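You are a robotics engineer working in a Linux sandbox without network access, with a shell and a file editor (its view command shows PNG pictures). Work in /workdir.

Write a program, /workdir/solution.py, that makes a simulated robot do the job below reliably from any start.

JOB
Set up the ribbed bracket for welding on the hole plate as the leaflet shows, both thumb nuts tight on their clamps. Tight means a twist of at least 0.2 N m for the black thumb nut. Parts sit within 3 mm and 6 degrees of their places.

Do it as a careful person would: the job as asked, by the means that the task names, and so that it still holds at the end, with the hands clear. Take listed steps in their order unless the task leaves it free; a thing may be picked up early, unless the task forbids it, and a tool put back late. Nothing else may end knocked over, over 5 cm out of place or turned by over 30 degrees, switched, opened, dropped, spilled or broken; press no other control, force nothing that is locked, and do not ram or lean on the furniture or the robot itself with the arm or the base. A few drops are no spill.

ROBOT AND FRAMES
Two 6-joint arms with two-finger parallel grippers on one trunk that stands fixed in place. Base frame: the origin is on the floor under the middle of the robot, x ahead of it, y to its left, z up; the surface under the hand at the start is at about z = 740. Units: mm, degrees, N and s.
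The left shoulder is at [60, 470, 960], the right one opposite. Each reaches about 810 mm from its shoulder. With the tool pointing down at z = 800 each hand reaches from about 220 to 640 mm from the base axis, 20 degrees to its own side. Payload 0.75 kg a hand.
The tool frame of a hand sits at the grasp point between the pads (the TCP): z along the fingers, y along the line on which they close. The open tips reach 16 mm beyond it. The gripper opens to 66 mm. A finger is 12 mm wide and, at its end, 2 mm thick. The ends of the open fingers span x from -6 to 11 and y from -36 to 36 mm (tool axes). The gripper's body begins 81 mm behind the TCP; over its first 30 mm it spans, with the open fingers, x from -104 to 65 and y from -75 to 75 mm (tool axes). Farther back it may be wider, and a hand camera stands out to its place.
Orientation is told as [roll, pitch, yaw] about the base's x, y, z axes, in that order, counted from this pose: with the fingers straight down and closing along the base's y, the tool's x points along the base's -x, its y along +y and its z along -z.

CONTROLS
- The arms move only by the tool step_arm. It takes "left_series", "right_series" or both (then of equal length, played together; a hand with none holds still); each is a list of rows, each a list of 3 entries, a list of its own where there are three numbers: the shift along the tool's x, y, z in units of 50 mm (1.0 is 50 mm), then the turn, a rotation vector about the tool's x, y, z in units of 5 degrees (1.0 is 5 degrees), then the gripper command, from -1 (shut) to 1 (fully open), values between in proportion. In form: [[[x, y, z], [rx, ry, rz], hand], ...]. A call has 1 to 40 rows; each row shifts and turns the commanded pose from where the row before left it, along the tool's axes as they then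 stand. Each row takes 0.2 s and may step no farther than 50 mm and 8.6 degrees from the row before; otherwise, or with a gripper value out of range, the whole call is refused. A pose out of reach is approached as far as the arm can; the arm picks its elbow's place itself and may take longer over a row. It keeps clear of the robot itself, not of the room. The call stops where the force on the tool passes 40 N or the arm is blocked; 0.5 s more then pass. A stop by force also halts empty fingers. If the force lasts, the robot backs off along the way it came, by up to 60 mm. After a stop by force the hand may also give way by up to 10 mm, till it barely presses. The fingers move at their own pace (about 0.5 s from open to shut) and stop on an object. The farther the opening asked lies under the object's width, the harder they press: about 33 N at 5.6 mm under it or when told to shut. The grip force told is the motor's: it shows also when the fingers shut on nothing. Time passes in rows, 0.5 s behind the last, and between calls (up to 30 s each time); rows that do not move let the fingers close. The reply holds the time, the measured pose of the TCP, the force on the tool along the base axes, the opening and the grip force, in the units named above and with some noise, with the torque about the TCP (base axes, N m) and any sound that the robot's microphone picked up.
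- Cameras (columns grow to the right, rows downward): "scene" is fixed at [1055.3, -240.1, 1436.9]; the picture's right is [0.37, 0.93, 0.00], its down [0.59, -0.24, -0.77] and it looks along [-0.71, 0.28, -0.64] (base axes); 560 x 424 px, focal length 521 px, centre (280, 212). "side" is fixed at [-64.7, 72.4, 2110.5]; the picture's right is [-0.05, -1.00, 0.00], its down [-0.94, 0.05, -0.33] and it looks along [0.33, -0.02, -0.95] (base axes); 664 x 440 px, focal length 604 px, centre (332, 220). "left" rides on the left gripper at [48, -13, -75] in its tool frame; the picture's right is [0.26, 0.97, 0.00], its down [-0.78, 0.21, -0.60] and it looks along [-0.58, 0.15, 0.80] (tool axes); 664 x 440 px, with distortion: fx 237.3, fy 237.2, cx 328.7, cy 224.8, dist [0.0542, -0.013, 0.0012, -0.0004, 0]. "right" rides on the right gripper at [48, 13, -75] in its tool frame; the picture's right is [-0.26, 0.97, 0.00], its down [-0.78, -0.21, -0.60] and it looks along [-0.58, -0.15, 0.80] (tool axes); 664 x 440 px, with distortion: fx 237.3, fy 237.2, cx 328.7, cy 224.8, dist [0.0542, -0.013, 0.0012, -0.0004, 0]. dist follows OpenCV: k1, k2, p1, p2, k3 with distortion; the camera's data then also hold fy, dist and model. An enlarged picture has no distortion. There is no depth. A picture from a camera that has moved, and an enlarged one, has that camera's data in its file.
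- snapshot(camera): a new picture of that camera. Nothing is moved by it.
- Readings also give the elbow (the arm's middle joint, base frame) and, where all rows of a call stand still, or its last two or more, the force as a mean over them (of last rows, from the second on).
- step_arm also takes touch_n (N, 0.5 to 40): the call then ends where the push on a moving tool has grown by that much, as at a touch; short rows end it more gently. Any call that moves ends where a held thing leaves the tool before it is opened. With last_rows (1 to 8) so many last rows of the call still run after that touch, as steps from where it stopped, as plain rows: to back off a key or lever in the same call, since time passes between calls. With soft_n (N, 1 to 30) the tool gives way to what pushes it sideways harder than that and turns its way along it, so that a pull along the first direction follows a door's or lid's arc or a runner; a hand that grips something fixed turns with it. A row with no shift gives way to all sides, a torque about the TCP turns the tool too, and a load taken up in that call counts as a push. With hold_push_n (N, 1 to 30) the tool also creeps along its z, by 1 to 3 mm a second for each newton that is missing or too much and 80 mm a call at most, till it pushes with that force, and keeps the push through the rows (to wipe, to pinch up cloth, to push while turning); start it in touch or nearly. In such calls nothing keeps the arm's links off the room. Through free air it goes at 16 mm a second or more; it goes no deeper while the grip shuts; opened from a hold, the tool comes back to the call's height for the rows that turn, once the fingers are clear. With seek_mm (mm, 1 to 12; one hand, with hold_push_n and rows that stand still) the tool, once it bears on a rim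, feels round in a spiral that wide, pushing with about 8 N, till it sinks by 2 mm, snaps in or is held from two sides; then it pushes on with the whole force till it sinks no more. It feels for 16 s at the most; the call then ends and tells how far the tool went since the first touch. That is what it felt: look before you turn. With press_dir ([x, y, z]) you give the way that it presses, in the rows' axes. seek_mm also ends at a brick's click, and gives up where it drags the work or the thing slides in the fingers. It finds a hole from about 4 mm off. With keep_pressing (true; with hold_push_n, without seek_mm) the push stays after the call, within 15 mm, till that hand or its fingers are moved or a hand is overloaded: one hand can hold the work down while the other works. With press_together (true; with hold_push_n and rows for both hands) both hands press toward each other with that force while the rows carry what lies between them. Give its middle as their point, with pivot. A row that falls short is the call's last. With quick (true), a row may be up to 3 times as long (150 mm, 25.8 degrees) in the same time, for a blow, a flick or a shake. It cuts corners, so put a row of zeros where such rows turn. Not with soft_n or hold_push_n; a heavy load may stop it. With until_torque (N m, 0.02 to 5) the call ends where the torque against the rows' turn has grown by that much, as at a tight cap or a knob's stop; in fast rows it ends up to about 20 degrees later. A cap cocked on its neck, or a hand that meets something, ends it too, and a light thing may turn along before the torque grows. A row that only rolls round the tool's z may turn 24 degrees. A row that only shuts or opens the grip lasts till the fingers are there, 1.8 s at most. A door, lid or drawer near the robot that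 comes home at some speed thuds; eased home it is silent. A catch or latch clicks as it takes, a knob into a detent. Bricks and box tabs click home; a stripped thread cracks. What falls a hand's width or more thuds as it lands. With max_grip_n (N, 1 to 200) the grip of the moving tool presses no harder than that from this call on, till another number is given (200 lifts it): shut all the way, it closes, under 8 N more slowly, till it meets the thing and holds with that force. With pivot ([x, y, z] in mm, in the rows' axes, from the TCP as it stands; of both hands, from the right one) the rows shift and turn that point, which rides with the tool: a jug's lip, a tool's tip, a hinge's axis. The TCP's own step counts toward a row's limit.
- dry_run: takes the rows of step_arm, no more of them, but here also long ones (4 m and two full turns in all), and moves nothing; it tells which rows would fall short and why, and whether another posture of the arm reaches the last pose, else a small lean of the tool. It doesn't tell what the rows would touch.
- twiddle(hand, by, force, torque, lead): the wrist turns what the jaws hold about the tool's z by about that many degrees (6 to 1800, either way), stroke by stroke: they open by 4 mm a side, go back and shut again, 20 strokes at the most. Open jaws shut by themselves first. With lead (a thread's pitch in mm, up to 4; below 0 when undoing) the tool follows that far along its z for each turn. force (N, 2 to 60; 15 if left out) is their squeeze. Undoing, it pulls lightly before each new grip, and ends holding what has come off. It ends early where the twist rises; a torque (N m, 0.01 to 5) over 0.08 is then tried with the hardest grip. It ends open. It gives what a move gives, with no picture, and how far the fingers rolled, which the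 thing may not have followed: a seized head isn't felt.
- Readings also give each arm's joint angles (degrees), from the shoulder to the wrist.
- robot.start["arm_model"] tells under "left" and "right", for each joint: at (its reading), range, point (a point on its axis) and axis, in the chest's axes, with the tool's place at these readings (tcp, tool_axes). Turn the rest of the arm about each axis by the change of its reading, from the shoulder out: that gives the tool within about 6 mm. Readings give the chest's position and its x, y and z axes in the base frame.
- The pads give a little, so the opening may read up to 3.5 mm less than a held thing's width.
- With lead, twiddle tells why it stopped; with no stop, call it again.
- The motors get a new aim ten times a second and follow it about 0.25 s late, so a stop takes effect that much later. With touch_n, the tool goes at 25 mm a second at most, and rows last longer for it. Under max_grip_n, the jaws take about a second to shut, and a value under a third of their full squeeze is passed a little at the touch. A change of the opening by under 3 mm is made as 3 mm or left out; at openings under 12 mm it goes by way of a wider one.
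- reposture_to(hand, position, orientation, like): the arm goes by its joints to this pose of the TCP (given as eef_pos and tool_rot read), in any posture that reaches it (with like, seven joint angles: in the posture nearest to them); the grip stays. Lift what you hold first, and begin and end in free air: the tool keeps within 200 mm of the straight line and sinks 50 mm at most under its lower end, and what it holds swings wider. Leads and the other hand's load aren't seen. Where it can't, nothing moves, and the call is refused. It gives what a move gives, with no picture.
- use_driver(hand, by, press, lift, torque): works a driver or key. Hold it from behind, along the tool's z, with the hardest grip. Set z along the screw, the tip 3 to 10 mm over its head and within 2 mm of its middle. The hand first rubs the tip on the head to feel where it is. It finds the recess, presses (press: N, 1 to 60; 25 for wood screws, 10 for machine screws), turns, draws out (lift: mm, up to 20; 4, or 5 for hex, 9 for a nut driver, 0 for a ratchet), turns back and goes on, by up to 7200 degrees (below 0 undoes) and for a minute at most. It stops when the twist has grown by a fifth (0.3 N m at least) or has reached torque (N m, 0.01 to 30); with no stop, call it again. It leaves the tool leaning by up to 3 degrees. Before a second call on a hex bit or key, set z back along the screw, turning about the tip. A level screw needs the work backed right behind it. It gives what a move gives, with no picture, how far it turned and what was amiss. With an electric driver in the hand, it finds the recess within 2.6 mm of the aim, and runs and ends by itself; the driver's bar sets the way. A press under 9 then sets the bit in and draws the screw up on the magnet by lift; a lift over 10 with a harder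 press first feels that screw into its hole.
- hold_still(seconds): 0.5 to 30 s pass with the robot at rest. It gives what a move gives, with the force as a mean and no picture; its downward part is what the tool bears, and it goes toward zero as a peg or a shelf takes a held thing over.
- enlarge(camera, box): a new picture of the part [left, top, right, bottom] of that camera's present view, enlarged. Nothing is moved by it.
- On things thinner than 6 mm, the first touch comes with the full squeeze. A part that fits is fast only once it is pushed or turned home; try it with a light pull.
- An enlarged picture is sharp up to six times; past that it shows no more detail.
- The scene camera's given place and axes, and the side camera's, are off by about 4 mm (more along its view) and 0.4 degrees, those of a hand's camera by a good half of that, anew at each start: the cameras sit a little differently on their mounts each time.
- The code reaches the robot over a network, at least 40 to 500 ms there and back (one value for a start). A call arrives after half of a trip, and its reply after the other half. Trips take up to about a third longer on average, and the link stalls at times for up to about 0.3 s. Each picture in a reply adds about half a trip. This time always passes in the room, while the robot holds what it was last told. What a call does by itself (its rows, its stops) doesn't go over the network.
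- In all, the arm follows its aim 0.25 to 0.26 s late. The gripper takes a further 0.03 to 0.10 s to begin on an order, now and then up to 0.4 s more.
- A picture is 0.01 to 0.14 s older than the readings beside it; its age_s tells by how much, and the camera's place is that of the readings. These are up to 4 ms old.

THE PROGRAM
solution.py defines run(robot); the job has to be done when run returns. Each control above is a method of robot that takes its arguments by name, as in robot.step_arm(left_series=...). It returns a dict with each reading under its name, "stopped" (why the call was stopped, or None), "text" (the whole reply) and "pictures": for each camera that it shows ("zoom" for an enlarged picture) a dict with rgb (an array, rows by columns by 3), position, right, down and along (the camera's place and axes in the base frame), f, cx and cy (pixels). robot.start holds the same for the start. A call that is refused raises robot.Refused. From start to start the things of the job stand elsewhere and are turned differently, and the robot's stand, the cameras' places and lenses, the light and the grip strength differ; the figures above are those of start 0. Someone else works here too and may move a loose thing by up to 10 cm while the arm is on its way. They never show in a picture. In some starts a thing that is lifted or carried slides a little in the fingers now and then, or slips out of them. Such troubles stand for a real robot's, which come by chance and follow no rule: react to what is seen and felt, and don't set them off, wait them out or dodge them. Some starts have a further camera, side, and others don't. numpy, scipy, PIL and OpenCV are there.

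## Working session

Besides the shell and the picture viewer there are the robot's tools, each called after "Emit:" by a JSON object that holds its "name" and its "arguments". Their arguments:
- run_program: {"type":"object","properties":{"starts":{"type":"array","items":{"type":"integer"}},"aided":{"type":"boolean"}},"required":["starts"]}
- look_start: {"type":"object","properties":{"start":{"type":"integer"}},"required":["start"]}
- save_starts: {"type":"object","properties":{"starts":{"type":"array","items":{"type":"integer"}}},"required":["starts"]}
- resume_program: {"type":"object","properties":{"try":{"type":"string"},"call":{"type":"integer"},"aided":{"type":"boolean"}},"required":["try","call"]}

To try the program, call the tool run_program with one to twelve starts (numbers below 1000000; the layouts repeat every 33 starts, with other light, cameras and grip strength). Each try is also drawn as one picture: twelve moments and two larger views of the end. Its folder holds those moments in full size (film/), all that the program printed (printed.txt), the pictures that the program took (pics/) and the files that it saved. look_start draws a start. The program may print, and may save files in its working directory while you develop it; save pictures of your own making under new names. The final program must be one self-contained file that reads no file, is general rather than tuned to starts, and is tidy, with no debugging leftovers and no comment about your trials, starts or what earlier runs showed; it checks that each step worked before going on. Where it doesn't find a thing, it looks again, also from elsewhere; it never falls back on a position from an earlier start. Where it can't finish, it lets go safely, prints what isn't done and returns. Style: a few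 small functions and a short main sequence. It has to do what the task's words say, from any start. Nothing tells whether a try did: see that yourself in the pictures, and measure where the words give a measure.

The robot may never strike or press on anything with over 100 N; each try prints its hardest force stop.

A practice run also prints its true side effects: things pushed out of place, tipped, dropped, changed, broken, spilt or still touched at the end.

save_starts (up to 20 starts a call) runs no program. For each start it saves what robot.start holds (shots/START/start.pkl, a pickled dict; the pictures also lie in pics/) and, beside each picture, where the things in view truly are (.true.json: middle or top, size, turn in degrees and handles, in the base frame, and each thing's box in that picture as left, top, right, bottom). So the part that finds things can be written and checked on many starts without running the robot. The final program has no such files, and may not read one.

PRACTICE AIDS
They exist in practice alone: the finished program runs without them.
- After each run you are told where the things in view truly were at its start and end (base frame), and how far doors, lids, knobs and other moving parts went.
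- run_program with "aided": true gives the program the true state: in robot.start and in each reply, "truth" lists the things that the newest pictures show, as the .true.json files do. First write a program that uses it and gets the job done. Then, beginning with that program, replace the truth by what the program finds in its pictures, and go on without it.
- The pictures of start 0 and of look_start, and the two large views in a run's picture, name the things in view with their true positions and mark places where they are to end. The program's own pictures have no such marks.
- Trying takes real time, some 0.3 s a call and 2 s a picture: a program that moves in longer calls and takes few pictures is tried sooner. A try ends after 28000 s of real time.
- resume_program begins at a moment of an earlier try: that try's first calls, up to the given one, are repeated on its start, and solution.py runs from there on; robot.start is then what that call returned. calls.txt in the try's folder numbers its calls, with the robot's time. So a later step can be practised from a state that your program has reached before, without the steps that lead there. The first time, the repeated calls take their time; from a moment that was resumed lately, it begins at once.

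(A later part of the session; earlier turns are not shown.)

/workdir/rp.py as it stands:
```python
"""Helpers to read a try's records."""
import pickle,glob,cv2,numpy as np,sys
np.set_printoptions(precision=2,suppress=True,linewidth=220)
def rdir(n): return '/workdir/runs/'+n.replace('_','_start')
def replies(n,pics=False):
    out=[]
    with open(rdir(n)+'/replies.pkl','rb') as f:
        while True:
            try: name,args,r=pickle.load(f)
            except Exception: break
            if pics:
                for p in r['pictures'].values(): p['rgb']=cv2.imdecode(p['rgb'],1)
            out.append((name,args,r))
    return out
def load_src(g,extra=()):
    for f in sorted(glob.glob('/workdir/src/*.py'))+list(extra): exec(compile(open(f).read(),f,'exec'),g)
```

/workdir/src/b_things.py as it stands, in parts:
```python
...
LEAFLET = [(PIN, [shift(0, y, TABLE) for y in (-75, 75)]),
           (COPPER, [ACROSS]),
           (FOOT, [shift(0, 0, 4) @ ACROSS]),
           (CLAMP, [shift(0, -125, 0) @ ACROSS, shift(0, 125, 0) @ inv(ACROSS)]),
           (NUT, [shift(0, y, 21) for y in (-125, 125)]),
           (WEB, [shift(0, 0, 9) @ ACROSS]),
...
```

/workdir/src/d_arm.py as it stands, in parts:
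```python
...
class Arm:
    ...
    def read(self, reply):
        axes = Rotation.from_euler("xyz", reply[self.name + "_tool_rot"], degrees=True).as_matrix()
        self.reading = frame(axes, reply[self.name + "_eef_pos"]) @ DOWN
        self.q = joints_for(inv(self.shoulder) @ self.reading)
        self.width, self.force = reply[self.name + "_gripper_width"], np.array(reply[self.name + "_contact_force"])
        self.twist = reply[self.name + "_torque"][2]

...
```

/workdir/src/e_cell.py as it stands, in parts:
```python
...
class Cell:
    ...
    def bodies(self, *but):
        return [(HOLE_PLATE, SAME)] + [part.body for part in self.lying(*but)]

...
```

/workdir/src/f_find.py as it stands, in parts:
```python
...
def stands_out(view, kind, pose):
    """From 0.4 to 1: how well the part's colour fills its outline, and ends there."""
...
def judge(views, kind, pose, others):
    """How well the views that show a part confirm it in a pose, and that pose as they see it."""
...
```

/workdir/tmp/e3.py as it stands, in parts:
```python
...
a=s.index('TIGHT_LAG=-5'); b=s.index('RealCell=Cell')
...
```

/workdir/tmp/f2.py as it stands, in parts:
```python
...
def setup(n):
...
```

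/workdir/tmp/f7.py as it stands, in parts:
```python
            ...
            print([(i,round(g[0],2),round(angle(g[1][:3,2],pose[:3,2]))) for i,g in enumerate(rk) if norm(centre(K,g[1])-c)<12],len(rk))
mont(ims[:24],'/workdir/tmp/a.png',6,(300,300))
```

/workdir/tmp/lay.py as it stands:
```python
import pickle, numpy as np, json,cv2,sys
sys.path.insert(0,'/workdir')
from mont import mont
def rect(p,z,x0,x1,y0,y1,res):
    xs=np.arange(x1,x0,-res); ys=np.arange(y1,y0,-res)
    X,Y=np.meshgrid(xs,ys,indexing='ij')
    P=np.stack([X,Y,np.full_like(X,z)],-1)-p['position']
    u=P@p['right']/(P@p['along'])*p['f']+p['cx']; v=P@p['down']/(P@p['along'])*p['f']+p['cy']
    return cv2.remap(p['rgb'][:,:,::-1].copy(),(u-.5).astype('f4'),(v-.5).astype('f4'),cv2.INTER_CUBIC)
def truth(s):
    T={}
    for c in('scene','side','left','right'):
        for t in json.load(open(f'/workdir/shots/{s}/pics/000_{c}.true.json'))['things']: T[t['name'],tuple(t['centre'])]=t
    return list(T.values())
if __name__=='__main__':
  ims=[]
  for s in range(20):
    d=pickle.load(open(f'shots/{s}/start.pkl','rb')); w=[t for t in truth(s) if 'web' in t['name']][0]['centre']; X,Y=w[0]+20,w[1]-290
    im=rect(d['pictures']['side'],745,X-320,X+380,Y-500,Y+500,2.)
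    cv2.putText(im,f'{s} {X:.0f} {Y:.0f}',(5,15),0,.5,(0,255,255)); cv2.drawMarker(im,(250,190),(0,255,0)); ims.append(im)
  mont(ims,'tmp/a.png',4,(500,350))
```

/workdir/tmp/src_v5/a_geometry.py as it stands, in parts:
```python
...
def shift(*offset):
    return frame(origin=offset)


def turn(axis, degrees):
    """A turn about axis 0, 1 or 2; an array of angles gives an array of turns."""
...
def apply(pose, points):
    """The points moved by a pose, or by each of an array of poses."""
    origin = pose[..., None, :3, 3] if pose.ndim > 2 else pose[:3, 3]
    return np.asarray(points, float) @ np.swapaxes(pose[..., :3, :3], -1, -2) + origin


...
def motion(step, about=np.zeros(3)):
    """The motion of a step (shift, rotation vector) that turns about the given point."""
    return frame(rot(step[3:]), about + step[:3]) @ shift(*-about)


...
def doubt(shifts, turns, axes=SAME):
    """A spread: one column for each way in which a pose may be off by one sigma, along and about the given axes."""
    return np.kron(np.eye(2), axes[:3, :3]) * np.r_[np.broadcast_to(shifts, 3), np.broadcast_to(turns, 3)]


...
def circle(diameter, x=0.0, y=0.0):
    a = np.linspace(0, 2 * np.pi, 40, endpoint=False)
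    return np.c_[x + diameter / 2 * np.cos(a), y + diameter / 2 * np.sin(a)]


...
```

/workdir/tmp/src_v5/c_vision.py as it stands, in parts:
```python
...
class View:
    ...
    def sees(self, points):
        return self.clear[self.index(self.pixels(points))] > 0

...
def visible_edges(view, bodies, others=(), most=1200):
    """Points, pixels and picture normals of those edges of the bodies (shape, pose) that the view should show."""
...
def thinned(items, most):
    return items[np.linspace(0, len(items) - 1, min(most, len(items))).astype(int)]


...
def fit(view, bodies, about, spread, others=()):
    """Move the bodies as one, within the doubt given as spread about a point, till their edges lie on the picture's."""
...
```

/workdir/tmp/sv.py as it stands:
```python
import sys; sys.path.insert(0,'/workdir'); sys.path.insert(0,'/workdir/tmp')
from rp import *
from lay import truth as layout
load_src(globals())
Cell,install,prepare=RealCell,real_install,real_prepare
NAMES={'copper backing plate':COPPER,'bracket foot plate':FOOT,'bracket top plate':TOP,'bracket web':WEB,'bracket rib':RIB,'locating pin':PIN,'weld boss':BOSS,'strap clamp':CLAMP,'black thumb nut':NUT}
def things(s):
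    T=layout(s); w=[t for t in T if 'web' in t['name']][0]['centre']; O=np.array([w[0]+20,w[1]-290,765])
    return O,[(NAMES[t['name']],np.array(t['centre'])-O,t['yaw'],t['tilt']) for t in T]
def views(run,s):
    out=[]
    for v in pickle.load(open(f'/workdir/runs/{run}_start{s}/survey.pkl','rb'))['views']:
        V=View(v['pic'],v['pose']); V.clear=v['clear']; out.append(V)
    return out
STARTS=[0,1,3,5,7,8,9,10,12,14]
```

```bash
cd /workdir; cat src/b_things.py src/c_vision.py
```

```text
# ---------------------------------------------------------------- the gripper (tool axes)

TIP = np.array([3.0, 0.0, 16.0])
OPEN = 66.0
FINGER = [(16, -2, 8, 0, 3), (-15, -13.5, 14.5, 3, 16.5), (-34, -21, 19, 4.8, 22), (-43, -26, 28, 5.7, 24),
          (-53, -30, 29, 6.5, 25), (-72, -25, 22, 7, 26)]  # sections: z, x from, x to, y from, y to
BODY = [([(-26, -72), (24, -72), (32, -94), (32, -101), (-36, -101), (-36, -94)], 76),
        ([(-40, -100), (-104, -92), (-116, -118), (-74, -139), (-40, -133)], 25),
        ([(20, -86), (46, -75), (57, -69), (66, -84), (52, -93), (20, -93)], 22),
        ([(-36, -101), (20, -101), (38, -135), (38, -200), (-30, -200)], 32)]  # outlines in x and z, half widths
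FINGER_BLOCKS = [(np.array([(x, side * y, z) for z, *span in pair for x in span[:2] for y in span[2:]], float), side)
                 for pair in zip(FINGER, FINGER[1:]) for side in (-1, 1)]
BLOCKS = FINGER_BLOCKS + [(np.array([(x, y, z) for x, z in loop for y in (-half, half)], float), 0) for loop, half in BODY]
SKIN = np.vstack([np.c_[points, np.full(len(points), side)] for corners, side in BLOCKS
                  for points in [hull_points(corners, np.interp(corners[:, 2].max(), [-100, -30, 16], [18, 10, 4]))]])
SKIN_ROOM = np.minimum((TIP[2] - SKIN[:, 2]) * 0.06, 6)


def gripper_skin(opening):
    """Points on the gripper at an opening, or at each of an array of openings."""
    return SKIN[:, :3] + np.multiply.outer(opening, np.outer(SKIN[:, 3], [0, 0.5, 0]))


HULL = gripper_skin(OPEN)[ConvexHull(gripper_skin(OPEN)).vertices]


class Fingertips:
    """The edges of the open fingertips that the hand's own camera sees; it can be fitted like a Shape."""

    def __init__(self):
        lines = [((7.8, 0, 16), (-1.6, 0, 16), 12), ((-1.6, 0, 16), (-21.9, 5.6, -40), 50), ((7.8, 3.1, 16), (14.2, 16.4, -15), 30)]
        rows = []
        for side, (start, end, count) in itertools.product((-1, 1), lines):
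            start, end = ((np.array(p) + [0, OPEN / 2, 0]) * [1, side, 1] for p in (start, end))
            rows += [np.r_[start + share * (end - start), unit(end - start), UP, -UP, 1] for share in np.linspace(0.08, 0.92, count)]
        self.edges = np.array(rows)

    def hides(self, pose, points, eye):
        return np.zeros(len(points), bool)


# ---------------------------------------------------------------- the station and the parts

TABLE = -25.0
ACROSS = turn(2, 90)
ON_EDGE = turn(0, 90)
DOWN = turn(1, 180)
STUD_HEIGHT = 28.6

HOLE_PLATE = Shape(Slab([(outline(140, 290, 5), 0, 0)] + [(circle(16.3, x, y), 0, 1.05) for x in (-50, 0, 50)
                                                          for y in range(-125, 126, 50) if x or abs(y) < 100], TABLE, 0),
                   *(Slab([(circle(8, 0, y), 0, 1.1)], 0, STUD_HEIGHT) for y in (-125, 125)), spacing=2)
RACK_SLOTS = {"web": [shift(-20, 290, -15.5) @ ACROSS], "rib": [shift(58, 290 + y, -20) for y in (-66, -22, 22, 66)]}
FURNITURE = [(25, 290, 150, 200, 5), (-20, 290, 14, 112, 24), *((58, 290 + y, 58, 14, 22) for y in (-66, -22, 22, 66)),
             (-140, 220, 44, 220, 10), (-150, 35.5, 93, 19, 10), (-15, -265, 300, 16, 10), (-15, -355, 300, 16, 10)]  # x, y, sizes
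FURNITURE_BLOCKS = [np.array([(*corner, TABLE + z) for corner in outline(length, width, 0, x, y) for z in (0, height)])
                    for x, y, length, width, height in FURNITURE]
LEAFLET_BLOCK = np.array([(x, y, z) for x, z in ((230, TABLE), (330, TABLE), (350, 200)) for y in (-260, 260)])
TABLE_AREA = np.array([(-250, -560), (290, 560)])


def plate_shape(length, thickness, hole, hole_at, slotted):
    holes = [(circle(hole, x), 0.75, 0.75) for x in (-hole_at, hole_at)]
    slots = [(outline(20.4, 4.4, 0, x), 0.75, 0.75) for x in (-32, 32) if slotted]
    return Shape(Slab([(outline(length, 56, 5), 0, 0), *holes, *slots], 0, thickness), spacing=1.6)


def sheet_shape(half):
    """An upright sheet, 4 mm thick, from the right half of its outline."""
    half = np.array(half, float)
    return Shape(Slab([(np.vstack([half, half[::-1] * [-1, 1]]), 0.15, 0.15)], -1.95, 1.95, ON_EDGE))


def web_shape():
    tab = [(22, 0), (22, -3.5), (23, -4.5), (41, -4.5), (42, -3.5), (42, 0)]
    slot = [(3.7, 50), (2.3, 48.6), (2.3, 24.7), (-2.3, 24.7), (-2.3, 48.6), (-3.7, 50)]
    return sheet_shape([*tab, (62, 0), (62, 50), *((48 + x, z) for x, z in slot), *((x, 50 - z) for x, z in tab[::-1]),
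                        *((16 + x, z) for x, z in slot)])


class Grasp:
    """A way to hold a part: the tool's pose in the part's frame, the width held and what speaks against it.

    With a roll, the tool comes at the part askew, and the part tilts into line as the fingers close.
    """

    def __init__(self, point, closing, pitch, depth, width, cost, slack=13, roll=0):
        self.pose, self.approach = (shift(*point) @ closing @ turn(0, askew) @ turn(1, pitch) @ DOWN @ shift(*(depth * UP - TIP))
                                    for askew in (0, roll))
        self.point, self.width, self.cost = np.array(point, float), width, cost
        self.opening = min(width + slack, OPEN)

    def slipped(self, pose):
        """The same grasp with the tool in another pose on the part."""
        grasp = copy.copy(self)
        grasp.pose = grasp.approach = pose
        return grasp


def pinches(point, width, depth=3.0, closing=SAME, cost=0.0, pitches=range(-180, 180, 10)):
    """Grasps that close along the y of the closing axes, leaning about that line by each of the pitches."""
    return [Grasp(point, closing, pitch, depth, width, cost) for pitch in pitches]


def nips(top, width, closing=SAME):
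    """Shallow, leaning grasps at a part's top, for where the fingers have no room to get further down."""
    return [Grasp(top + higher * UP, closing, side * pitch, 4.5, width, 3 + higher, 9)
            for higher in (-2.5, 0, 2) for side in (-1, 1) for pitch in range(25, 56, 5)]


def edge_pinches(point, width, thickness, closing=SAME, cost=0.0):
    """Grasps across a plate from the z side of the closing axes, the fingertips level with its far face or past it."""
    return [Grasp(point, closing, pitch, (thickness / 2 + past - 5 * abs(np.sin(lean))) / np.cos(lean), width, cost + shallow)
            for pitch in range(-55, 56, 5) for lean in [np.radians(pitch)] for past, shallow in ((-0.6, 3), (3, 0.5), (5.5, 0))]


class Kind:
    """What is known of a kind of part.

    turns: its symmetries; rests: the attitudes in which it can lie, the usual one first; entry: the height over its
    place at which it meets its mate; play: the sideways error allowed there; drop: how far it may slide down by itself;
    holes: the middles of the holes in its upper face.
    """

    def __init__(self, name, shape, mass, tint, turns, rests, grasps, entry, play, drop=0.0, holes=()):
        self.name, self.shape, self.mass, self.tint, self.turns = name, shape, mass, tint, np.array(turns)
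        self.entry, self.play, self.drop, self.holes = entry, play, drop, np.array(holes, float)
        self.rests = [shift(*-apply(rest, shape.middle)[:2], -apply(rest, shape.corners)[:, 2].min()) @ rest for rest in rests]
        self.height = apply(self.rests[0], shape.corners)[:, 2].max()
        self.grasps = [grasp for grasp in grasps if self.admits(grasp)]
        self.costs = np.array([grasp.cost for grasp in self.grasps])

    def admits(self, grasp):
        skin = apply(grasp.pose, gripper_skin(grasp.width + 3))
        return (self.shape.distance(skin) > 0.3 + SKIN_ROOM * (SKIN[:, 3] == 0)).all()


def plate_kind(name, length, thickness, hole, hole_at, mass, tint, entry, play, drop):
    grasps = [grasp for x in (0, -7, 7, -14, 14, -24, 24)
              for grasp in edge_pinches((x, 0, thickness / 2), 56, thickness, cost=(x / 12) ** 2)]
    return Kind(name, plate_shape(length, thickness, hole, hole_at, tint == "steel"), mass, tint, HALF_TURNS, [SAME], grasps,
                entry, play, drop, holes=[(x, 0, thickness) for x in (-hole_at, hole_at)])


def sheet_grasps(places, spans):
    """Grasps by the faces at the given places, and by the edges (closing axes, width) for a sheet that lies flat."""
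    faces = [grasp for x, z in places for grasp in pinches((x, 0, z), 4, 5, cost=abs(x) / 30, pitches=range(-90, 91, 5))]
    return faces + [grasp for closing, width in spans for side in (0, 180)
                    for grasp in edge_pinches((0, 0, 25), width, 4, ON_EDGE @ turn(0, side) @ closing, cost=3)[::3]]


def round_grasps(diameter, middle, top):
    askew = [Grasp((top - lower) * UP, turn(2, yaw), side * pitch, 4.5, diameter, 7 - lower, 8, roll) for lower in (0, 2)
             for yaw in (0, 7.5) for side in (-1, 1) for pitch in range(30, 51, 5) for roll in (-10, 10)]
    return (pinches(middle * UP, diameter, pitches=range(-110, 111, 5)) + pinches((top - 8) * UP, diameter, pitches=range(115, 246, 5))
            + nips(top * UP, diameter) + askew)


def clamp_grasps():
    """Grasps across the strap clamp's width, length and thickness."""
    return (pinches((6, 0, 15.5), 24, 3) + pinches((6, 0, 15.5), 24, 3, turn(2, 180)) + nips(np.array([6, 0, 21]), 24)
            + [grasp for closing in (ACROSS, inv(ACROSS)) for z in (15, 17.5) for grasp in pinches((8.5, 0, z), 55, 2, closing, 3)]
            + [grasp for side in (90, -90) for grasp in pinches((10, 0, 15), 12, 3, turn(0, side), cost=3)])


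HALF_TURNS = turn(2, [0, 180])
SPINS = turn(2, np.arange(0, 360, 15))
LYING, UPTURNED = turn(1, 90), turn(1, 180)
FLAT = [turn(0, 90)]

PIN = Kind("locating pin", Shape(Slab([(circle(16), 1.5, 1.5)], 0, 52)), 0.08, "brass",
           [*SPINS, *(shift(0, 0, 52) @ UPTURNED @ SPINS)], [SAME, LYING], pinches((0, 0, 40), 16, 4), 25, 1.4, drop=4)
COPPER = plate_kind("copper plate", 200, 4, 16.5, 75, 0.39, "copper", 27, 1.4, 6)
FOOT = plate_kind("foot plate", 200, 5, 16.5, 75, 0.41, "steel", 23, 1.4, 6)
TOP = plate_kind("top plate", 150, 6, 12.5, 59, 0.37, "steel", 4.5, 0.8, 0)
CLAMP = Kind("strap clamp", Shape(Slab([(outline(55, 24, 3, 8.5), 0, 0), (circle(8.5), 0.6, 0.6)], 9, 21),
                                  Slab([(outline(8.5, 22, 0, -14.5), 0, 0)], 0, 9)), 0.1, "orange",
             [SAME], [turn(1, 11), turn(0, 90), turn(0, -90), UPTURNED, turn(1, -90)],
             clamp_grasps(), STUD_HEIGHT - 9, 1.1, 6, holes=[(0, 0, 21)])
NUT = Kind("thumb nut", Shape(Slab([(circle(27.4), 0, 0), (circle(8.4), 0, 0.5)], 5, 16),
                              Slab([(circle(18), 0, 0), (circle(8.4), 0.5, 0)], 0, 5)), 0.04, "black",
           SPINS, [SAME, LYING], round_grasps(27.4, 11, 16), STUD_HEIGHT - 21, 0.8, holes=[(0, 0, 16)])
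WEB = Kind("web", web_shape(), 0.19, "steel", HALF_TURNS, FLAT,
           sheet_grasps([(0, 35), (-30, 37), (30, 37)], [(SAME, 50)]), 4.5, 0.8)
RIB = Kind("rib", sheet_shape([(2.3, 25.3), (2.3, 1.4), (3.7, 0), (27, 0), (27, 50)]), 0.08, "steel", HALF_TURNS,
           FLAT, sheet_grasps([(0, 39), (-13, 39), (13, 39)], [(SAME, 50), (ACROSS, 54), (inv(ACROSS), 54)]), 50, 1.0)
BOSS = Kind("weld boss", Shape(Slab([(circle(22), 0, 0.8), (circle(8), 0, 0.6)], 0, 14),
                               Slab([(circle(12), 1.2, 0), (circle(8), 0.3, 0)], -6, 0)), 0.04, "steel",
            SPINS, [SAME, LYING], round_grasps(22, 8, 14), 6, 1.0, holes=[(0, 0, 14)])

LEAFLET = [(PIN, [shift(0, y, TABLE) for y in (-75, 75)]),
           (COPPER, [ACROSS]),
           (FOOT, [shift(0, 0, 4) @ ACROSS]),
           (CLAMP, [shift(0, -125, 0) @ ACROSS, shift(0, 125, 0) @ inv(ACROSS)]),
           (NUT, [shift(0, y, 21) for y in (-125, 125)]),
           (WEB, [shift(0, 0, 9) @ ACROSS]),
           (RIB, [shift(0, y, 9) for y in (-48, -16, 16, 48)]),
           (TOP, [shift(0, 0, 59) @ ACROSS]),
           (BOSS, [shift(0, y, 65) for y in (-59, 59)])]


class Part:
    """One part: its pose (None while it is lost), the pose that it was lost from, and the place that it is fitted in."""

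    def __init__(self, kind):
        self.kind, self.failures, self.tight = kind, 0, False
        self.pose = self.last_pose = self.place = None

    def lose(self):
        self.pose, self.last_pose = None, self.pose

    def ground(self):
        """Raise a pose that was measured as reaching into the table."""
        if self.pose is not None:
            self.pose = shift(0, 0, max(TABLE - apply(self.pose, self.kind.shape.corners)[:, 2].min(), 0)) @ self.pose

    @property
    def body(self):
        return self.kind.shape, self.pose

    @property
    def middle(self):
        return apply(self.pose, self.kind.shape.middle)


def spins_freely(kind, pose):
    return len(kind.turns) > 2 and abs(pose[2, 2]) > 0.95


def nearest_twin(kind, place, pose):
    """Of the poses that count as the place, the one nearest to the given pose."""
    twin = min(place @ kind.turns, key=lambda twin: norm(gap(twin, pose)[3:]))
    return twin @ turn(2, gap(SAME, inv(twin) @ pose)[5]) if spins_freely(kind, twin) else twin


def misfit(kind, pose, place):
    """How far a part's corners are from where they are in the place: sideways, and in height."""
    offsets = abs(apply(pose, kind.shape.corners) - apply(nearest_twin(kind, place, pose), kind.shape.corners))
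    return norm(offsets[:, :2], axis=1).max(), offsets[:, 2].max()


def sits(part, place):
    return max(misfit(part.kind, part.pose, place)) < 2.5


def engaged(part, place):
    """Whether a part is on or in its mate, so that it only has to be pushed or screwed further down."""
    sideways, upward = (np.inf, np.inf) if place is None else misfit(part.kind, part.pose, place)
    return sideways < 4 and upward < part.kind.entry + (3 if part.kind is NUT else -6)


class Mishap(Exception):
    """A step did not go as planned."""


class Halt(Mishap):
    """The robot has stopped a move."""


# ---------------------------------------------------------------- pictures and model fitting

BINS = 8
RANDOM = np.random.default_rng(1)


class View:
    """An undistorted picture, where it was taken from, and which of it the robot's blocks (sets of corners) hide."""

    def __init__(self, picture, pose, blocks=()):
        self.rgb, self.pose = picture["rgb"], pose
        self.f, self.centre = picture["f"], np.array([picture["cx"], picture["cy"]]) - 0.5
        self.image = cv2.GaussianBlur(np.log(self.rgb.astype(np.float32) + 30), (0, 0), 0.9)
        self.clear, self.maps = self.mask(blocks, 2 + int(self.f / 80)), {}

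    def mask(self, blocks, rim):
        """A picture of 0 where the blocks are, with a rim of so many pixels, and of 1 elsewhere."""
        mask = np.pad(np.ones(np.subtract(self.rgb.shape[:2], 6), np.uint8), 3)
        for corners in blocks:
            if apply(inv(self.pose), corners)[:, 2].min() > 5:
                hull = cv2.convexHull(self.pixels(corners).astype(np.int32))
                cv2.polylines(cv2.fillConvexPoly(mask, hull, 0), [hull], True, 0, rim)
        return mask

    def pixels(self, points):
        local = apply(inv(self.pose), points)
        return local[..., :2] / np.maximum(local[..., 2:], 1.0) * self.f + self.centre

    def index(self, pixels):
        rows, cols = self.clear.shape
        return (pixels[..., 1] + 0.5).clip(0, rows - 1).astype(int), (pixels[..., 0] + 0.5).clip(0, cols - 1).astype(int)

    def sees(self, points):
        return self.clear[self.index(self.pixels(points))] > 0

    def colours(self, points):
        return np.exp(self.image[self.index(self.pixels(points))]) - 29

    def scale(self, point):
        """Pixels to the mm."""
        return self.f / norm(point - self.pose[:3, 3])

    def edge_map(self, slack):
        """For each direction, how clear an edge lies within slack pixels: 0 to 255."""
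        if 0 not in self.maps:
            dx, dy = cv2.Sobel(self.image, -1, 1, 0) / 8, cv2.Sobel(self.image, -1, 0, 1) / 8
            xx, xy, yy = (cv2.GaussianBlur((a * b).mean(2), (0, 0), 0.8) for a, b in ((dx, dx), (dx, dy), (dy, dy)))
            power = np.sqrt(np.hypot(xx - yy, 2 * xy))
            sharp = np.maximum(power - cv2.GaussianBlur(power, (0, 0), 2.5) - 0.4 * np.median(power), 0)
            twice = np.arctan2(2 * xy, xx - yy)
            clarity = 255 * sharp / (sharp + 0.006) * self.clear
            self.maps[0] = [(clarity * np.maximum(np.cos(twice - 2 * np.pi * k / BINS), 0) ** 2).astype(np.uint8) for k in range(BINS)]
        if slack not in self.maps:
            disc = cv2.getStructuringElement(cv2.MORPH_ELLIPSE, (2 * slack - 1,) * 2)
            self.maps[slack] = np.stack([cv2.GaussianBlur(cv2.dilate(m, disc), (0, 0), 0.6 * slack) for m in self.maps[0]])
        return self.maps[slack]

    def nearest_edges(self, pixels, normals, reach):
        """Offset along the normal to the nearest edge, and that edge's strength from 0 to 1."""
        steps = np.arange(-reach - 4, reach + 4.1, 0.5)
        lines = pixels[:, None] + steps[:, None] * normals[:, None]
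        across = normals[:, None, ::-1] * [1, -1]
        profile = sum(cv2.remap(self.image, (lines + k * across).astype(np.float32), None, cv2.INTER_LINEAR,
                                borderMode=cv2.BORDER_REPLICATE) for k in (-1.5, 0, 1.5)) / 3
        slope = np.sqrt(((profile[:, 2:] - profile[:, :-2]) ** 2).mean(2))
        left, mid, right = slope[:, 6:-8], slope[:, 7:-7], slope[:, 8:-6]
        sharp = np.maximum(mid - np.minimum(slope[:, 1:-13], slope[:, 13:-1]) - 0.002, 0)
        strength = sharp / (sharp + 0.008) * ((mid >= left) & (mid > right))
        offsets = steps[8:-8] + 0.25 * (left - right) / np.minimum(left - 2 * mid + right, -1e-9)
        best = np.argmax(strength * np.exp(-(steps[8:-8] / reach) ** 2), axis=1)
        rows = np.arange(len(pixels))
        return offsets[rows, best].clip(-reach, reach), strength[rows, best]


def visible_edges(view, bodies, others=(), most=1200):
    """Points, pixels and picture normals of those edges of the bodies (shape, pose) that the view should show."""
    eye, found = view.pose[:3, 3], []
    for shape, pose in bodies:
        edges, local_eye = shape.edges, apply(inv(pose), eye)
        sight = local_eye - edges[:, :3]
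        first, second = (sight * edges[:, 6:9]).sum(1) > 0, (sight * edges[:, 9:12]).sum(1) > 0
        edges = edges[np.where(edges[:, 12] > 0, first | second, first ^ second)]
        lifted = edges[:, :3] + 0.3 * unit(edges[:, 6:9] + edges[:, 9:12])
        found.append(np.c_[apply(pose, edges[:, :3]), edges[:, 3:6] @ pose[:3, :3].T, apply(pose, lifted)])
    found = np.vstack(found)
    pixels = view.pixels(found[:, :3])
    along = view.pixels(found[:, :3] + found[:, 3:6]) - pixels
    length = norm(along, axis=1)
    keep = np.flatnonzero((view.clear[view.index(pixels)] > 0) & (RANDOM.random(len(found)) < length / min(1.5, np.median(length))))
    keep = thinned(keep, 2 * most)
    for shape, pose in [*bodies, *others]:
        keep = keep[~shape.hides(pose, found[keep, 6:], eye)]
    keep = thinned(keep, most)
    return found[keep, :3], pixels[keep], unit(along[keep])[:, ::-1] * [1, -1]


def thinned(items, most):
    return items[np.linspace(0, len(items) - 1, min(most, len(items))).astype(int)]


def direction_bins(normals):
    return np.round(np.arctan2(normals[..., 1], normals[..., 0]) / np.pi * BINS).astype(int) % BINS


def pixel_rates(view, points, about, spread):
    """How the points' pixels move with each column of spread, a step (shift, rotation vector) of one sigma."""
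    moves = spread[:3].T + np.cross(np.radians(spread[3:].T), (points - about)[:, None])
    return (view.pixels(points[:, None] + 0.01 * moves) - view.pixels(points)[:, None]) / 0.01


def search_steps(view, pixels, normals, rates):
    """The few steps, in sigmas, that lay the most edge samples on edges: a coarse-to-fine random search."""
    size, bins = rates.shape[1], direction_bins(normals)
    flat = rates.transpose(1, 0, 2).reshape(size, -1).astype(np.float32)
    metric = flat @ flat.T / len(pixels)
    width = np.sqrt(np.trace(metric))
    steps = np.vstack([np.zeros(size), RANDOM.normal(size=(int(np.clip(6 * width ** 2, 200, 2500)), size)) * 1.2])
    for slack in [s for s in (13, 8, 5, 3, 2, 1) if s <= max(2.0, width / 2.5)]:
        for _ in range(2):
            spots = pixels.astype(np.float32) + (steps.astype(np.float32) @ flat).reshape(len(steps), -1, 2)
            scores = view.edge_map(slack)[(bins, *view.index(spots))].mean(1) / 255 - 0.004 * (steps ** 2).sum(1)
            best = distinct(steps[np.argsort(-scores)[:250]], metric, slack, 8)
            jitter = np.linalg.cholesky(inv(metric * size / slack ** 2 + 2 * np.eye(size)))
            steps = np.vstack([best, *(b + RANDOM.normal(size=(70, size)) @ jitter.T for b in best)])
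    return best[:3]


def distinct(steps, metric, apart, count):
    kept = []
    while len(steps) and len(kept) < count:
        kept.append(steps[0])
        away = steps - steps[0]
        steps = steps[((away @ metric) * away).sum(1) > apart ** 2]
    return np.array(kept)


class Fit:
    """A step in sigmas of a spread, the weight (inverse covariance) that backs it, and the share of edges confirmed."""

    def __init__(self, about, spread, step=np.zeros(6), weight=np.eye(6), score=0.0, count=0):
        self.about, self.spread, self.step, self.weight, self.score, self.count = about, spread, step, weight, score, count
        self.motion = motion(spread @ step, about)


def share_confirmed(pixels, normals, confirmed):
    """The mean over edge samples: edges that fall together count once, and it takes edges that run in all directions."""
    weights = 1 / cKDTree(pixels).query_ball_point(pixels, max(3, 24 * norm(pixels.std(0)) / len(pixels)), return_length=True)
    share, facing = np.average(confirmed, weights=weights), (circle(2)[:20:3] @ normals.T) ** 4 * weights / weights.sum()
    return min(share, 0.2 + ((facing @ confirmed + 0.03 * share) / (facing.sum(1) + 0.03)).min())


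def settle_fit(view, bodies, others, about, spread, step):
    """Least squares on the nearest edges, from the given step in sigmas."""
    for reach in (3.0, 2.0):
        moved = motion(spread @ step, about)
        points, _, normals = visible_edges(view, [(shape, moved @ pose) for shape, pose in bodies], others)
        if len(points) < 12:
            return Fit(about, spread)
        points = apply(inv(moved), points)
        for _ in range(3):
            now = apply(motion(spread @ step, about), points)
            offsets, strength = view.nearest_edges(view.pixels(now), normals, reach)
            rates = (pixel_rates(view, now, about + spread[:3] @ step, spread) * normals[:, None]).sum(2)
            trust = strength / (1 + (offsets / (0.35 * reach)) ** 2) ** 2 * min(1, 300 / len(points))
            weight = (rates.T * trust) @ rates + np.eye(6)
            step = step + np.linalg.solve(weight, (rates.T * trust) @ offsets - step)
    score = share_confirmed(view.pixels(now), normals, strength * np.exp(-offsets ** 2))
    return Fit(about, spread, step, weight, score - 0.002 * step @ step, len(points))


def fit(view, bodies, about, spread, others=()):
    """Move the bodies as one, within the doubt given as spread about a point, till their edges lie on the picture's."""
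    points, pixels, normals = visible_edges(view, bodies, others, most=200)
    if len(points) < 12:
        return Fit(about, spread)
    steps = search_steps(view, pixels, normals, pixel_rates(view, points, about, spread))
    return max((settle_fit(view, bodies, others, about, spread, step) for step in steps), key=lambda f: f.score)


def fused(fits):
    """What fits of the same thing in different views tell together."""
    weight = sum(f.weight - np.eye(6) for f in fits) + np.eye(6)
    step = np.linalg.solve(weight, sum(f.weight @ f.step for f in fits))
    return Fit(fits[0].about, fits[0].spread, step, weight, np.mean([f.score for f in fits]), sum(f.count for f in fits))


def sweep(view, shape, attitudes, spots, cell):
    """Lay the shape in each attitude on each of the spots, a cell apart; the best (score, pose) of each neighbourhood."""
    tiles = spots[:, :2] // (30 + shape.radius) @ [1000, 1]
    found = []
    for tile in np.unique(tiles):
        near = spots[tiles == tile]
        centre = near.mean(0)
        edge_map = view.edge_map(min((2, 3, 5, 8, 13), key=lambda s: abs(s - 0.7 * cell * view.scale(centre))))
        options = []
        for attitude in attitudes:
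            points, _, normals = visible_edges(view, [(shape, shift(*centre) @ attitude)], most=80)
            if len(points) >= 12:
                bins, index = direction_bins(normals), view.index(view.pixels(points + (near - centre)[:, None]))
                scores = (edge_map[(bins, *index)] - 0.4 * edge_map[(bins - BINS // 2, *index)]).mean(1) / 255
                options.append((scores.max(), shift(*near[scores.argmax()]) @ attitude))
        found += sorted(options, key=lambda option: -option[0])[:2]
    return sorted(found, key=lambda option: -option[0])


def grid(low, high, cell, z=0.0):
    x, y = np.meshgrid(*(np.arange(a, b, cell) for a, b in zip(low, high)))
    return np.c_[x.ravel(), y.ravel(), np.full(x.size, z)]


def camera_pose(picture):
    return frame(Rotation.from_matrix(np.c_[picture["right"], picture["down"], picture["along"]]).as_matrix(), picture["position"])


def picture_of(robot, camera, pose, points):
    """An enlarged picture that takes in the points, from the camera that stands at the pose."""
    lens, local = robot.start["pictures"][camera], apply(inv(pose), points)
    size = np.array(lens["rgb"].shape[1::-1])
    pixels = (local[:, :2] / np.maximum(local[:, 2:], 1.0) * lens["f"] * 1.02 + [lens["cx"], lens["cy"]]).clip(0, size)
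    half = size / 2 * np.clip(((np.ptp(pixels, axis=0) + 16) / size).max(), 1 / 6, 1)
    centre = np.clip((pixels.min(0) + pixels.max(0)) / 2, half, size - half)
    return robot.enlarge(camera=camera, box=[round(v) for v in (*(centre - half), *(centre + half))])["pictures"]["zoom"]
```

```bash
cd /workdir; cat src/e_cell.py; cat tmp/hs.py tmp/h5.py tmp/f5.py; ls runs/026_start7 | head
```

```text
# ---------------------------------------------------------------- the work cell: room, ways and viewpoints

SIGHT = unit(np.array([-0.3, 0, 1]))  # a ray of the hand's camera that passes well clear of the fingers
ATTITUDES = (turn(2, np.arange(0, 360, 15))[:, None, None] @ turn(1, np.arange(1, 82, 10))[:, None]
             @ turn(2, np.arange(0, 360, 30)) @ DOWN).reshape(-1, 4, 4)
ROBOT_STAND = [(0, 0, 368, 2000, 835), (60, 470, 270, 260, 870), (60, -470, 270, 260, 870)]  # base frame: x, y, sizes, top
BULGES = [np.array([0, -lift - 0.55 * pull, 0.5 * lift + pull, 0, 0.5 * lift - 0.45 * pull, 0])
          for lift in (0, 10, 22) for pull in (0, 15, 40)]


class Relief:
    """The heights of all that stands on the table, on a grid of 1 mm; loose things may reach up to the floor anywhere."""
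    LOW, SIZE, MARGINS = np.array([-460, -620]), np.array([800, 1240]), (0, 2, 4, 7, 12)

    def __init__(self, bodies, base, floor):
        heights = np.full(self.SIZE, TABLE, np.float32)
        stand = [(*apply(base, (x, y, 0))[:2], length, width, top + base[2, 3] - TABLE) for x, y, length, width, top in ROBOT_STAND]
        for x, y, length, width, height in FURNITURE + stand:
            (x0, x1), (y0, y1) = self.index(outline(length, width, 0, x, y)[[2, 0]])
            heights[x0:x1 + 1, y0:y1 + 1] = TABLE + height
        for shape, pose in bodies:
            points = apply(pose, shape.solid)
            np.maximum.at(heights, self.index(points), points[:, 2] + 0.2)
        self.levels = [cv2.morphologyEx(heights, cv2.MORPH_CLOSE, np.ones((3, 3)))]
        for grow in np.diff(self.MARGINS):
            self.levels.append(cv2.dilate(self.levels[-1], cv2.getStructuringElement(cv2.MORPH_ELLIPSE, (2 * grow + 1,) * 2)))
        self.wide = np.maximum(cv2.dilate(heights, np.ones((81, 81))), floor)

    def index(self, points):
        return tuple(np.moveaxis((points[..., :2] - self.LOW + 0.5).clip(0, self.SIZE - 1).astype(int), -1, 0))

    def height(self, points, level=0):
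        return self.levels[level][self.index(points)]

    def room(self, points):
        """How far each point is from the nearest thing, up to 12 mm; below zero inside one."""
        index, inner = self.index(points), (-np.inf, *self.MARGINS)
        return np.min([np.maximum(points[..., 2] - level[index], least + 0.9) for level, least in zip(self.levels, inner)], 0).clip(None, 12)

    def too_low(self, centres, radii):
        """By how much balls must rise to pass safely over everything."""
        return (self.wide[self.index(centres)] + radii + 3 - centres[..., 2]).max(-1).clip(0)


def into_leaflet(centres, radii=0.0):
    """How deep balls reach into the space where the leaflet may lean."""
    x, y, z = np.moveaxis(centres, -1, 0)
    return (np.min([(x - 160) * 0.866 - (z - TABLE) * 0.5, 300 - abs(y), 260 - z], 0) + radii).max(-1).clip(0)


class Cell:
    """The two arms and all that is known of the parts."""

    def __init__(self, robot):
        self.robot, self.arms = robot, [Arm(robot, "left"), Arm(robot, "right")]
        self.arms[0].other, self.arms[1].other = self.arms[::-1]
        self.parts = [Part(kind) for kind, places in LEAFLET for _ in places]
        self.phantoms = {}

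    def lying(self, *but):
        """The parts that are known to lie or stand somewhere."""
        return [part for part in self.parts if part.pose is not None and part not in (*but, *(arm.part for arm in self.arms))]

    def fixture(self, *but):
        return [(HOLE_PLATE, SAME)] + [part.body for part in self.lying(*but) if part.place is not None]

    def bodies(self, *but):
        return [(HOLE_PLATE, SAME)] + [part.body for part in self.lying(*but)]

    def relief(self, *but, also=()):
        floor = TABLE + max((part.kind.height for part in self.parts if part.place is None), default=0)
        return Relief([*self.bodies(*but), *also], motion(self.arms[0].errors[:6]) @ self.arms[0].base, floor)

    def too_near(self, arm, q):
        """By how much postures of an arm come too near the other arm."""
        (centres, radii), (others, other_radii) = arm.balls(q), arm.other.balls(arm.other.q)
        return (radii[:, None] + other_radii + 20 - norm(centres[..., None, :] - others, axis=-1)).max((-1, -2)).clip(0)

    def way(self, arm, tool):
        """Paths up, across and down to a pose of the tool, no higher over things than need be."""
        relief, shares = self.relief(), np.linspace(0, 1, 41)[:, None]
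        arcs = within_range(arm.q + shares * (arm.solve(tool) - arm.q) + np.sin(np.pi * shares) * np.array(BULGES)[:, None])
        balls = arm.balls(arcs)
        too_low = relief.too_low(*balls)
        best = np.argmin((too_low / 200 + into_leaflet(*balls) + self.too_near(arm, arcs)).sum(1) + norm(BULGES, axis=1))
        tools = arm.frames(arcs[best])[:, 6]
        along = np.r_[0, np.cumsum(norm(np.diff(tools[:, :3, 3], axis=0), axis=1))]
        tools[:, 2, 3] += (too_low[best] - 0.6 * abs(along - along[:, None])).max(1)
        return [within_range(path) for path in (arm.line(arm.pose, tools[0]), arm.solve(tools), arm.line(tools[-1], tool))]

    def rise(self, arm):
        """Lift a hand clear of everything, and make sure of its commanded pose."""
        rise = self.way(arm, arm.pose)[0]
        arm.follow(paced(rise, 15), free=False)
        if not arm.in_step:
            arm.reposture(rise[-1])

    def travel(self, arm, tool, polite=False):
        """Bring the tool to a pose; the other arm is parked first, unless this one is to be polite."""
        if not polite:
            self.park(arm.other)
        if not arm.in_step:
            self.rise(arm)
        arm.follow(np.vstack([paced(path, 45 if arm.part is None else 30) for path in self.way(arm, tool)]))

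    def park(self, arm):
        if abs(arm.q - PARKED).max() > 3:
            self.travel(arm, arm.frames(PARKED)[6], polite=True)

    def viewpoint(self, arm, target, distances, dislike):
        """A pose of the tool from which its camera sees the target, or None; dislike(rays, postures) ranks them."""
        tools, rays = np.repeat(ATTITUDES, len(distances), 0), np.repeat(ATTITUDES[:, :3, :3] @ SIGHT, len(distances), 0)
        further = np.tile(distances, len(ATTITUDES))
        tools[:, :3, 3] = target - tools[:, :3, :3] @ arm.mount[:3, 3] - further[:, None] * rays
        q = arm.solve(tools)
        cost = strain(q) + dislike(rays, q) + abs(further - distances[0]) / 60 + abs(q - arm.q).max(1) / 60
        best = np.argsort(cost)[:min(np.isfinite(cost).sum(), 600)]
        balls = arm.balls(q[best])
        clear = self.relief().too_low(*balls) + into_leaflet(balls[0], balls[1] + 15) + self.too_near(arm, q[best]) == 0
        return tools[best[clear][0]] if clear.any() else None

    def look(self, arm, points):
        """A view of the points from where the hand is."""
        picture = arm.picture(points)
        return View(picture, arm.pose @ arm.mount, arm.blocks()[:len(FINGER_BLOCKS)] + arm.other.blocks())

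    def go_and_look(self, arm, points, distances, dislike):
        self.park(arm.other)
        tool = self.viewpoint(arm, points.mean(0), distances, dislike)
        if tool is None:
            return None
        try:
            self.travel(arm, tool)
        except Mishap:
            self.rise(arm)
            return None
        return self.look(arm, points)


def looking_down(rays, q):
    return angle(rays, -UP) / 10


def looking_along(way, roll=None):
    return lambda rays, q: angle(rays, unit(np.array(way))) / 8 + (0 if roll is None else abs(q[:, 5] - roll) / 20)


# ---------------------------------------------------------------- finding the station and learning the arms

def station_views(cell, area):
    """Views in the base frame and how far off they may be: from the fixed cameras first, then from the hands."""
    for camera in ("scene", "side"):
        if camera in cell.robot.start["pictures"]:
            pose = camera_pose(cell.robot.start["pictures"][camera])
            yield View(picture_of(cell.robot, camera, pose, area), pose), doubt(6, (0.5, 0.5, 3))
    for arm in cell.arms:
        view = cell.go_and_look(arm, apply(arm.base, area), (420, 480), looking_down)
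        cell.park(arm)
        if view:
            view.pose = inv(arm.base) @ view.pose
            yield view, doubt(15, 3)


def find_station(cell):
    """Find the hole plate roughly, and so the station's frame."""
    spots = grid((380, -220), (660, 180), 8, 765)
    for view, spread in station_views(cell, np.c_[outline(420, 690, 0, 520, -20), [765] * 4]):
        guesses = [pose for _, pose in sweep(view, HOLE_PLATE, turn(2, np.arange(-12, 13, 4)), spots, 8)[:4]]
        found, guess = max(((fit(view, [(HOLE_PLATE, g)], g[:3, 3], spread), g) for g in guesses), key=lambda pair: pair[0].score)
        note("station", "", found, view, [(HOLE_PLATE, guess)])  #D
        if found.score > 0.42:
            pose = found.motion @ guess
            for arm in cell.arms:
                arm.base = inv(shift(*pose[:3, 3]) @ turn(2, rotvec(pose[:3, :3])[2]))
            return
    raise Mishap("the hole plate was not found")


def calibrate(cell, arm):
    """Learn the arm's errors by looking at the hole plate from several sides."""
    side, seen = -arm.side, 0
    looks = [((0.2, 0.2 * side, -1), None, 300), ((0.3, 0.3 * side, -1), 80 * side, 240), ((0.4, side, -0.7), None, 330),
             ((1, 0.1 * side, -0.8), -70 * side, 260), ((0.1, 0.5 * side, -1), -150 * side, 230),
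             ((0.5, 0.5 * side, -1), None, 200), ((0.3, 0, -1), None, 380), ((0, 0.6 * side, -1), None, 380)]
    for way, roll, distance in looks:
        distances = (distance, distance + 60, distance + 120) if seen else (360, 420)
        view = cell.go_and_look(arm, HOLE_PLATE.corners * (1.05 if seen else 1.3), distances, looking_along(way, roll))
        seen += bool(view and arm.register(view, cell.fixture()))
        if seen == 6:
            break
    if seen < 3:
        raise Mishap(f"the {arm.name} hand's camera does not make out the hole plate")


def wake_up(cell):
    for arm in cell.arms:
        arm.reposture(PARKED)
        arm.grip(OPEN)
        for waist in (10, 20, -10, 0):
            if arm.find_fingertips():
                break
            arm.reposture(PARKED + [waist * arm.side, 0, 0, 0, -waist, 0])
    find_station(cell)


def survey_views(cell, arm):
    """Views from above, till nearly all of the arm's half of the table has been seen twice."""
    spots = grid(*TABLE_AREA, 20, TABLE + 10)
    spots = spots[(arm.side * spots[:, 1] > 0) & (into_leaflet(spots[:, None] - [50, 0, 0]) == 0)]
    patches, nearness = spots[:, None] + np.c_[circle(24)[::10], np.zeros(4)], np.exp(-(norm(spots - spots[:, None], axis=2) / 90) ** 2)
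    owed = np.where((abs(spots[:, 1]) < 480) & (spots[:, 0] < 220), 2, 1)
    while (need := nearness @ owed.clip(0) ** 2).max() > 11:
        target = np.argmax(need * RANDOM.uniform(0.9, 1, len(spots)))
        view = cell.go_and_look(arm, np.c_[outline(240, 240), np.zeros(4)] + spots[target], (330, 400, 480), looking_down)
        owed -= (nearness[target] > 0.9) | (view.sees(patches).all(1) if view else nearness[target] > 0.6)
        if view:
            yield view
"""hs.py RUN_START...: replays a try up to its first survey and saves the views and the arms' state."""
import sys,os,pickle,re,cv2,numpy as np
sys.path.insert(0,'/workdir')
from rp import replies,rdir
def go(n):
    src=open(rdir(n)+'/solution.py').read()
    G={'__name__':'sol'}; exec(src,G)
    R=replies(n)
    dec=lambda r: dict(r,pictures={k:dict(p,rgb=cv2.imdecode(p['rgb'],1)) for k,p in r['pictures'].items()})
    class Robot:
        Refused=KeyError; i=0; start=dec(R[0][2]); truth=None
        def __getattr__(s,name):
            def call(**k):
                s.i+=1
                assert R[s.i][0]==name,(s.i,name,R[s.i][0])
                return dec(R[s.i][2])
            return call
    robot=Robot(); cells=[]
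    for k in('trace','checkpoint','say','note'): G[k]=lambda *a:None
    def Cell(r): cells.append(G['RealCell'](r)); return cells[0]
    def identify(cell,kind,views,*a):
        pickle.dump(dict(views=[dict(pic=dict(rgb=v.rgb,f=v.f,cx=v.centre[0]+.5,cy=v.centre[1]+.5),pose=v.pose,clear=v.clear) for v in views],
            bases=[a.base for a in cell.arms],errors=[a.errors for a in cell.arms],mounts=[a.mount for a in cell.arms]),open(rdir(n)+'/survey.pkl','wb'))
        print(n,robot.i,len(views)); raise EOFError
    G.update(Cell=Cell,install=G['real_install'],prepare=G['real_prepare'],identify=identify)
    try: G['run'].__closure__[0].cell_contents(robot)
    except EOFError: pass
for n in sys.argv[1:]: go(n)
exec(open('/workdir/tmp/h1.py').read().split("if __name__")[0])
SH={k.name:k.shape for k,_ in LEAFLET}; SH['hole']=HOLE_PLATE
def viewof(f):
    V=View(dict(rgb=cv2.imdecode(f['rgb'],1),f=f['f'],cx=f['centre'][0]+.5,cy=f['centre'][1]+.5),f['cam']); V.clear=cv2.imdecode(f['clear'],0); return V
def others(f): return [(SH[n],p) for n,p in f['others']]
if __name__=='__main__':
  R={}
  for n in sys.argv[1:]:
    for f in load(n):
        if f['tc'] is None: continue
        k=f['kind']; V=viewof(f); good=norm(f['c']-f['tc'])<4
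        if f['what']!='close' and f['n']%2: continue
        s=settle_fit(V,[(k.shape,f['pose'])],others(f),f['c'],doubt(.2,.2),np.zeros(6)).score
        fl=np.nan
        if f['what']=='close' and k in(NUT,BOSS) and good:
            m=boxmid(k); p=f['pose']@shift(*m)@UPTURNED@shift(*-m); sp=resting_doubt(k,p,3); sp[2,2]+=2
            fl=fit(V,[(k.shape,p)],f['c'],sp,others(f)).score
            print(n,f['n'],k.name,'old %.2f new %.2f flipped %.2f'%(f['score'],s,fl),f['tt'],f['pose'][2,2].round(1))
        R.setdefault((f['what'],k.name,good),[]).append((f['score'],s))
  for key in sorted(R):
    a=np.array(R[key]); print(key,len(a),'old',np.percentile(a[:,0],[0,10,50,100]),'new',np.percentile(a[:,1],[0,10,50,100]))
exec(open('/workdir/tmp/f2.py').read())
sets=[a for a in sys.argv[1:] if '_' in a] or (ALL[int(sys.argv[1])::2])
for n in sets:
    cell,V,T=setup(n); opts={}; t0=time.process_time(); late=set()
    def note(w,name,*a): opts.setdefault(name,[]).append(a)
    for apart in(True,False):
        for kind in SEARCH_ORDER:
            if not apart and any(p.kind is kind and p.pose is None for p in cell.parts): late.add(kind)
            identify(cell,kind,V,TABLE_AREA,apart)
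    line=[]
    for kind in SEARCH_ORDER:
        tr=np.array([c for k,c,_,_ in T if k is kind]); out=[]
        for p in cell.parts:
            if p.kind is kind:
                if p.pose is None: out.append('LOST'); continue
                c=centre(kind,p.pose); e=norm(tr-c,axis=1).min(); sc=[o[0] for o in opts[kind.name] if norm(o[1]-p.middle)<.01][0]
                out.append(tuple(round(float(x),2) for x in(sc,e,p.pose[2,2])))
        false=max([o[0] for o in opts[kind.name] if norm(tr-o[1],axis=1).min()>15]+[0])
        bad=any(o=="LOST" or o[1]>9 for o in out) or sum(o[2]<.9 for o in out)!=sum(k is kind and t==90 for k,_,_,t in T)
        line.append(f"{kind.name.split()[-1 if 'plate' not in kind.name else 0][:4]}{'*'*(kind in late)} "+(f"BAD{out}" if bad else f"{min(o[0] for o in out):.2f}")+f"/{false:.2f}"[:5])
    print(n,f'{time.process_time()-t0:.0f}s',' '.join(line).replace('0.','.'),flush=True)
calls.txt
film
film.png
log.txt
ov
pics
printed.txt
replies.pkl
solution.py
state_1067.5.pkl
```

```bash
cd /workdir; export OMP_NUM_THREADS=1; cat tmp/f2.py; (python3 tmp/hs.py 026_7 026_11 026_1 026_14 026_4 &  python3 tmp/hs.py 026_5 026_6 026_8 026_10; wait) 2>&1 | tail -20
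```

```text
"""f2.py RUN_START...: the finder against the truth."""
exec(open('/workdir/tmp/sv.py').read())
import time
ALL='025_0 025_1 025_2 025_3 025_11 025_13 025_14 025_15 025_16 024_12 024_17 024_4 024_5 024_6 024_7 024_8 024_9 023_10 023_18 018_0 018_1 018_14 023_3 023_5 023_16'.split()
def setup(n):
    run,s=n.split('_'); s=int(s)
    O,T=things(s); V=views(run,s); d=pickle.load(open(f'/workdir/runs/{run}_start{s}/survey.pkl','rb'))
    class R: start=pickle.load(open(f'/workdir/shots/{s}/start.pkl','rb'))
    cell=Cell(R)
    for k,a in enumerate(cell.arms):
        a.base=d['bases'][k]
        if 'errors' in d: a.errors=d['errors'][k]
    return cell,V,T
def centre(kind,pose): return apply(pose,(kind.shape.corners.min(0)+kind.shape.corners.max(0))/2)
026_5 76 21
026_6 75 21
026_8 75 21
026_10 76 21
026_7 77 22
026_11 74 19
026_1 76 20
026_14 74 19
026_4 76 20
```

```bash
cd /workdir; export OMP_NUM_THREADS=1; cat tmp/sv.py; cat > tmp/g1.py <<'E'
exec(open('/workdir/tmp/f2.py').read())
n=sys.argv[1]; cell,V,T=setup(n)
kind=[k for k,_ in LEAFLET if k.name.startswith(sys.argv[2])][0]
k,c,yaw,t=[x for x in T if x[0] is kind][0]
pose=shift(*c)@turn(2,yaw)@shift(*-(kind.shape.corners.min(0)+kind.shape.corners.max(0))/2)
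print(c,yaw,t, judge(V,kind,pose,cell.bodies()))
ims=[]
for i,v in enumerate(V):
    s=v.sees(apply(pose,thinned(kind.shape.solid,80))).mean()
    if s>0.3:
        f=fit(v,[(kind.shape,pose)],c,doubt(2,.3)); print(i,round(s,2),round(f.score,2),f.count,round(stands_out(v,kind,f.motion@pose),2))
        im=v.rgb.copy(); 
        for p in visible_edges(v,[(kind.shape,pose)],most=150)[1]: cv2.circle(im,tuple(int(x) for x in p),1,(255,0,0),-1)
        cv2.putText(im,str(i),(10,30),0,1,(255,0,0),2)
        ims.append(im)
while len(ims)%2: ims.append(ims[0]*0)
cv2.imwrite('/workdir/tmp/a.png',np.vstack([np.hstack(ims[i:i+2]) for i in range(0,min(len(ims),6),2)])[...,::-1])
E
python3 tmp/g1.py 026_7 foot
```

```text
import sys; sys.path.insert(0,'/workdir'); sys.path.insert(0,'/workdir/tmp')
from rp import *
from lay import truth as layout
load_src(globals())
Cell,install,prepare=RealCell,real_install,real_prepare
NAMES={'copper backing plate':COPPER,'bracket foot plate':FOOT,'bracket top plate':TOP,'bracket web':WEB,'bracket rib':RIB,'locating pin':PIN,'weld boss':BOSS,'strap clamp':CLAMP,'black thumb nut':NUT}
def things(s):
    T=layout(s); w=[t for t in T if 'web' in t['name']][0]['centre']; O=np.array([w[0]+20,w[1]-290,765])
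    return O,[(NAMES[t['name']],np.array(t['centre'])-O,t['yaw'],t['tilt']) for t in T]
def views(run,s):
    out=[]
    for v in pickle.load(open(f'/workdir/runs/{run}_start{s}/survey.pkl','rb'))['views']:
        V=View(v['pic'],v['pose']); V.clear=v['clear']; out.append(V)
    return out
STARTS=[0,1,3,5,7,8,9,10,12,14]
[ -17. -281.  -13.] -87.0 0 (np.float64(0.675088672662746), array([[   0.05,    1.  ,    0.  ,  -16.97],
       [  -1.  ,    0.05,   -0.  , -280.64],
       [  -0.  ,   -0.  ,    1.  ,  -14.26],
       [   0.  ,    0.  ,    0.  ,    1.  ]]))
11 0.86 0.77 646 1.0
12 0.65 0.64 500 1.0
14 0.35 0.81 269 1.0
15 0.32 0.81 237 1.0
18 0.76 0.67 569 1.0
```

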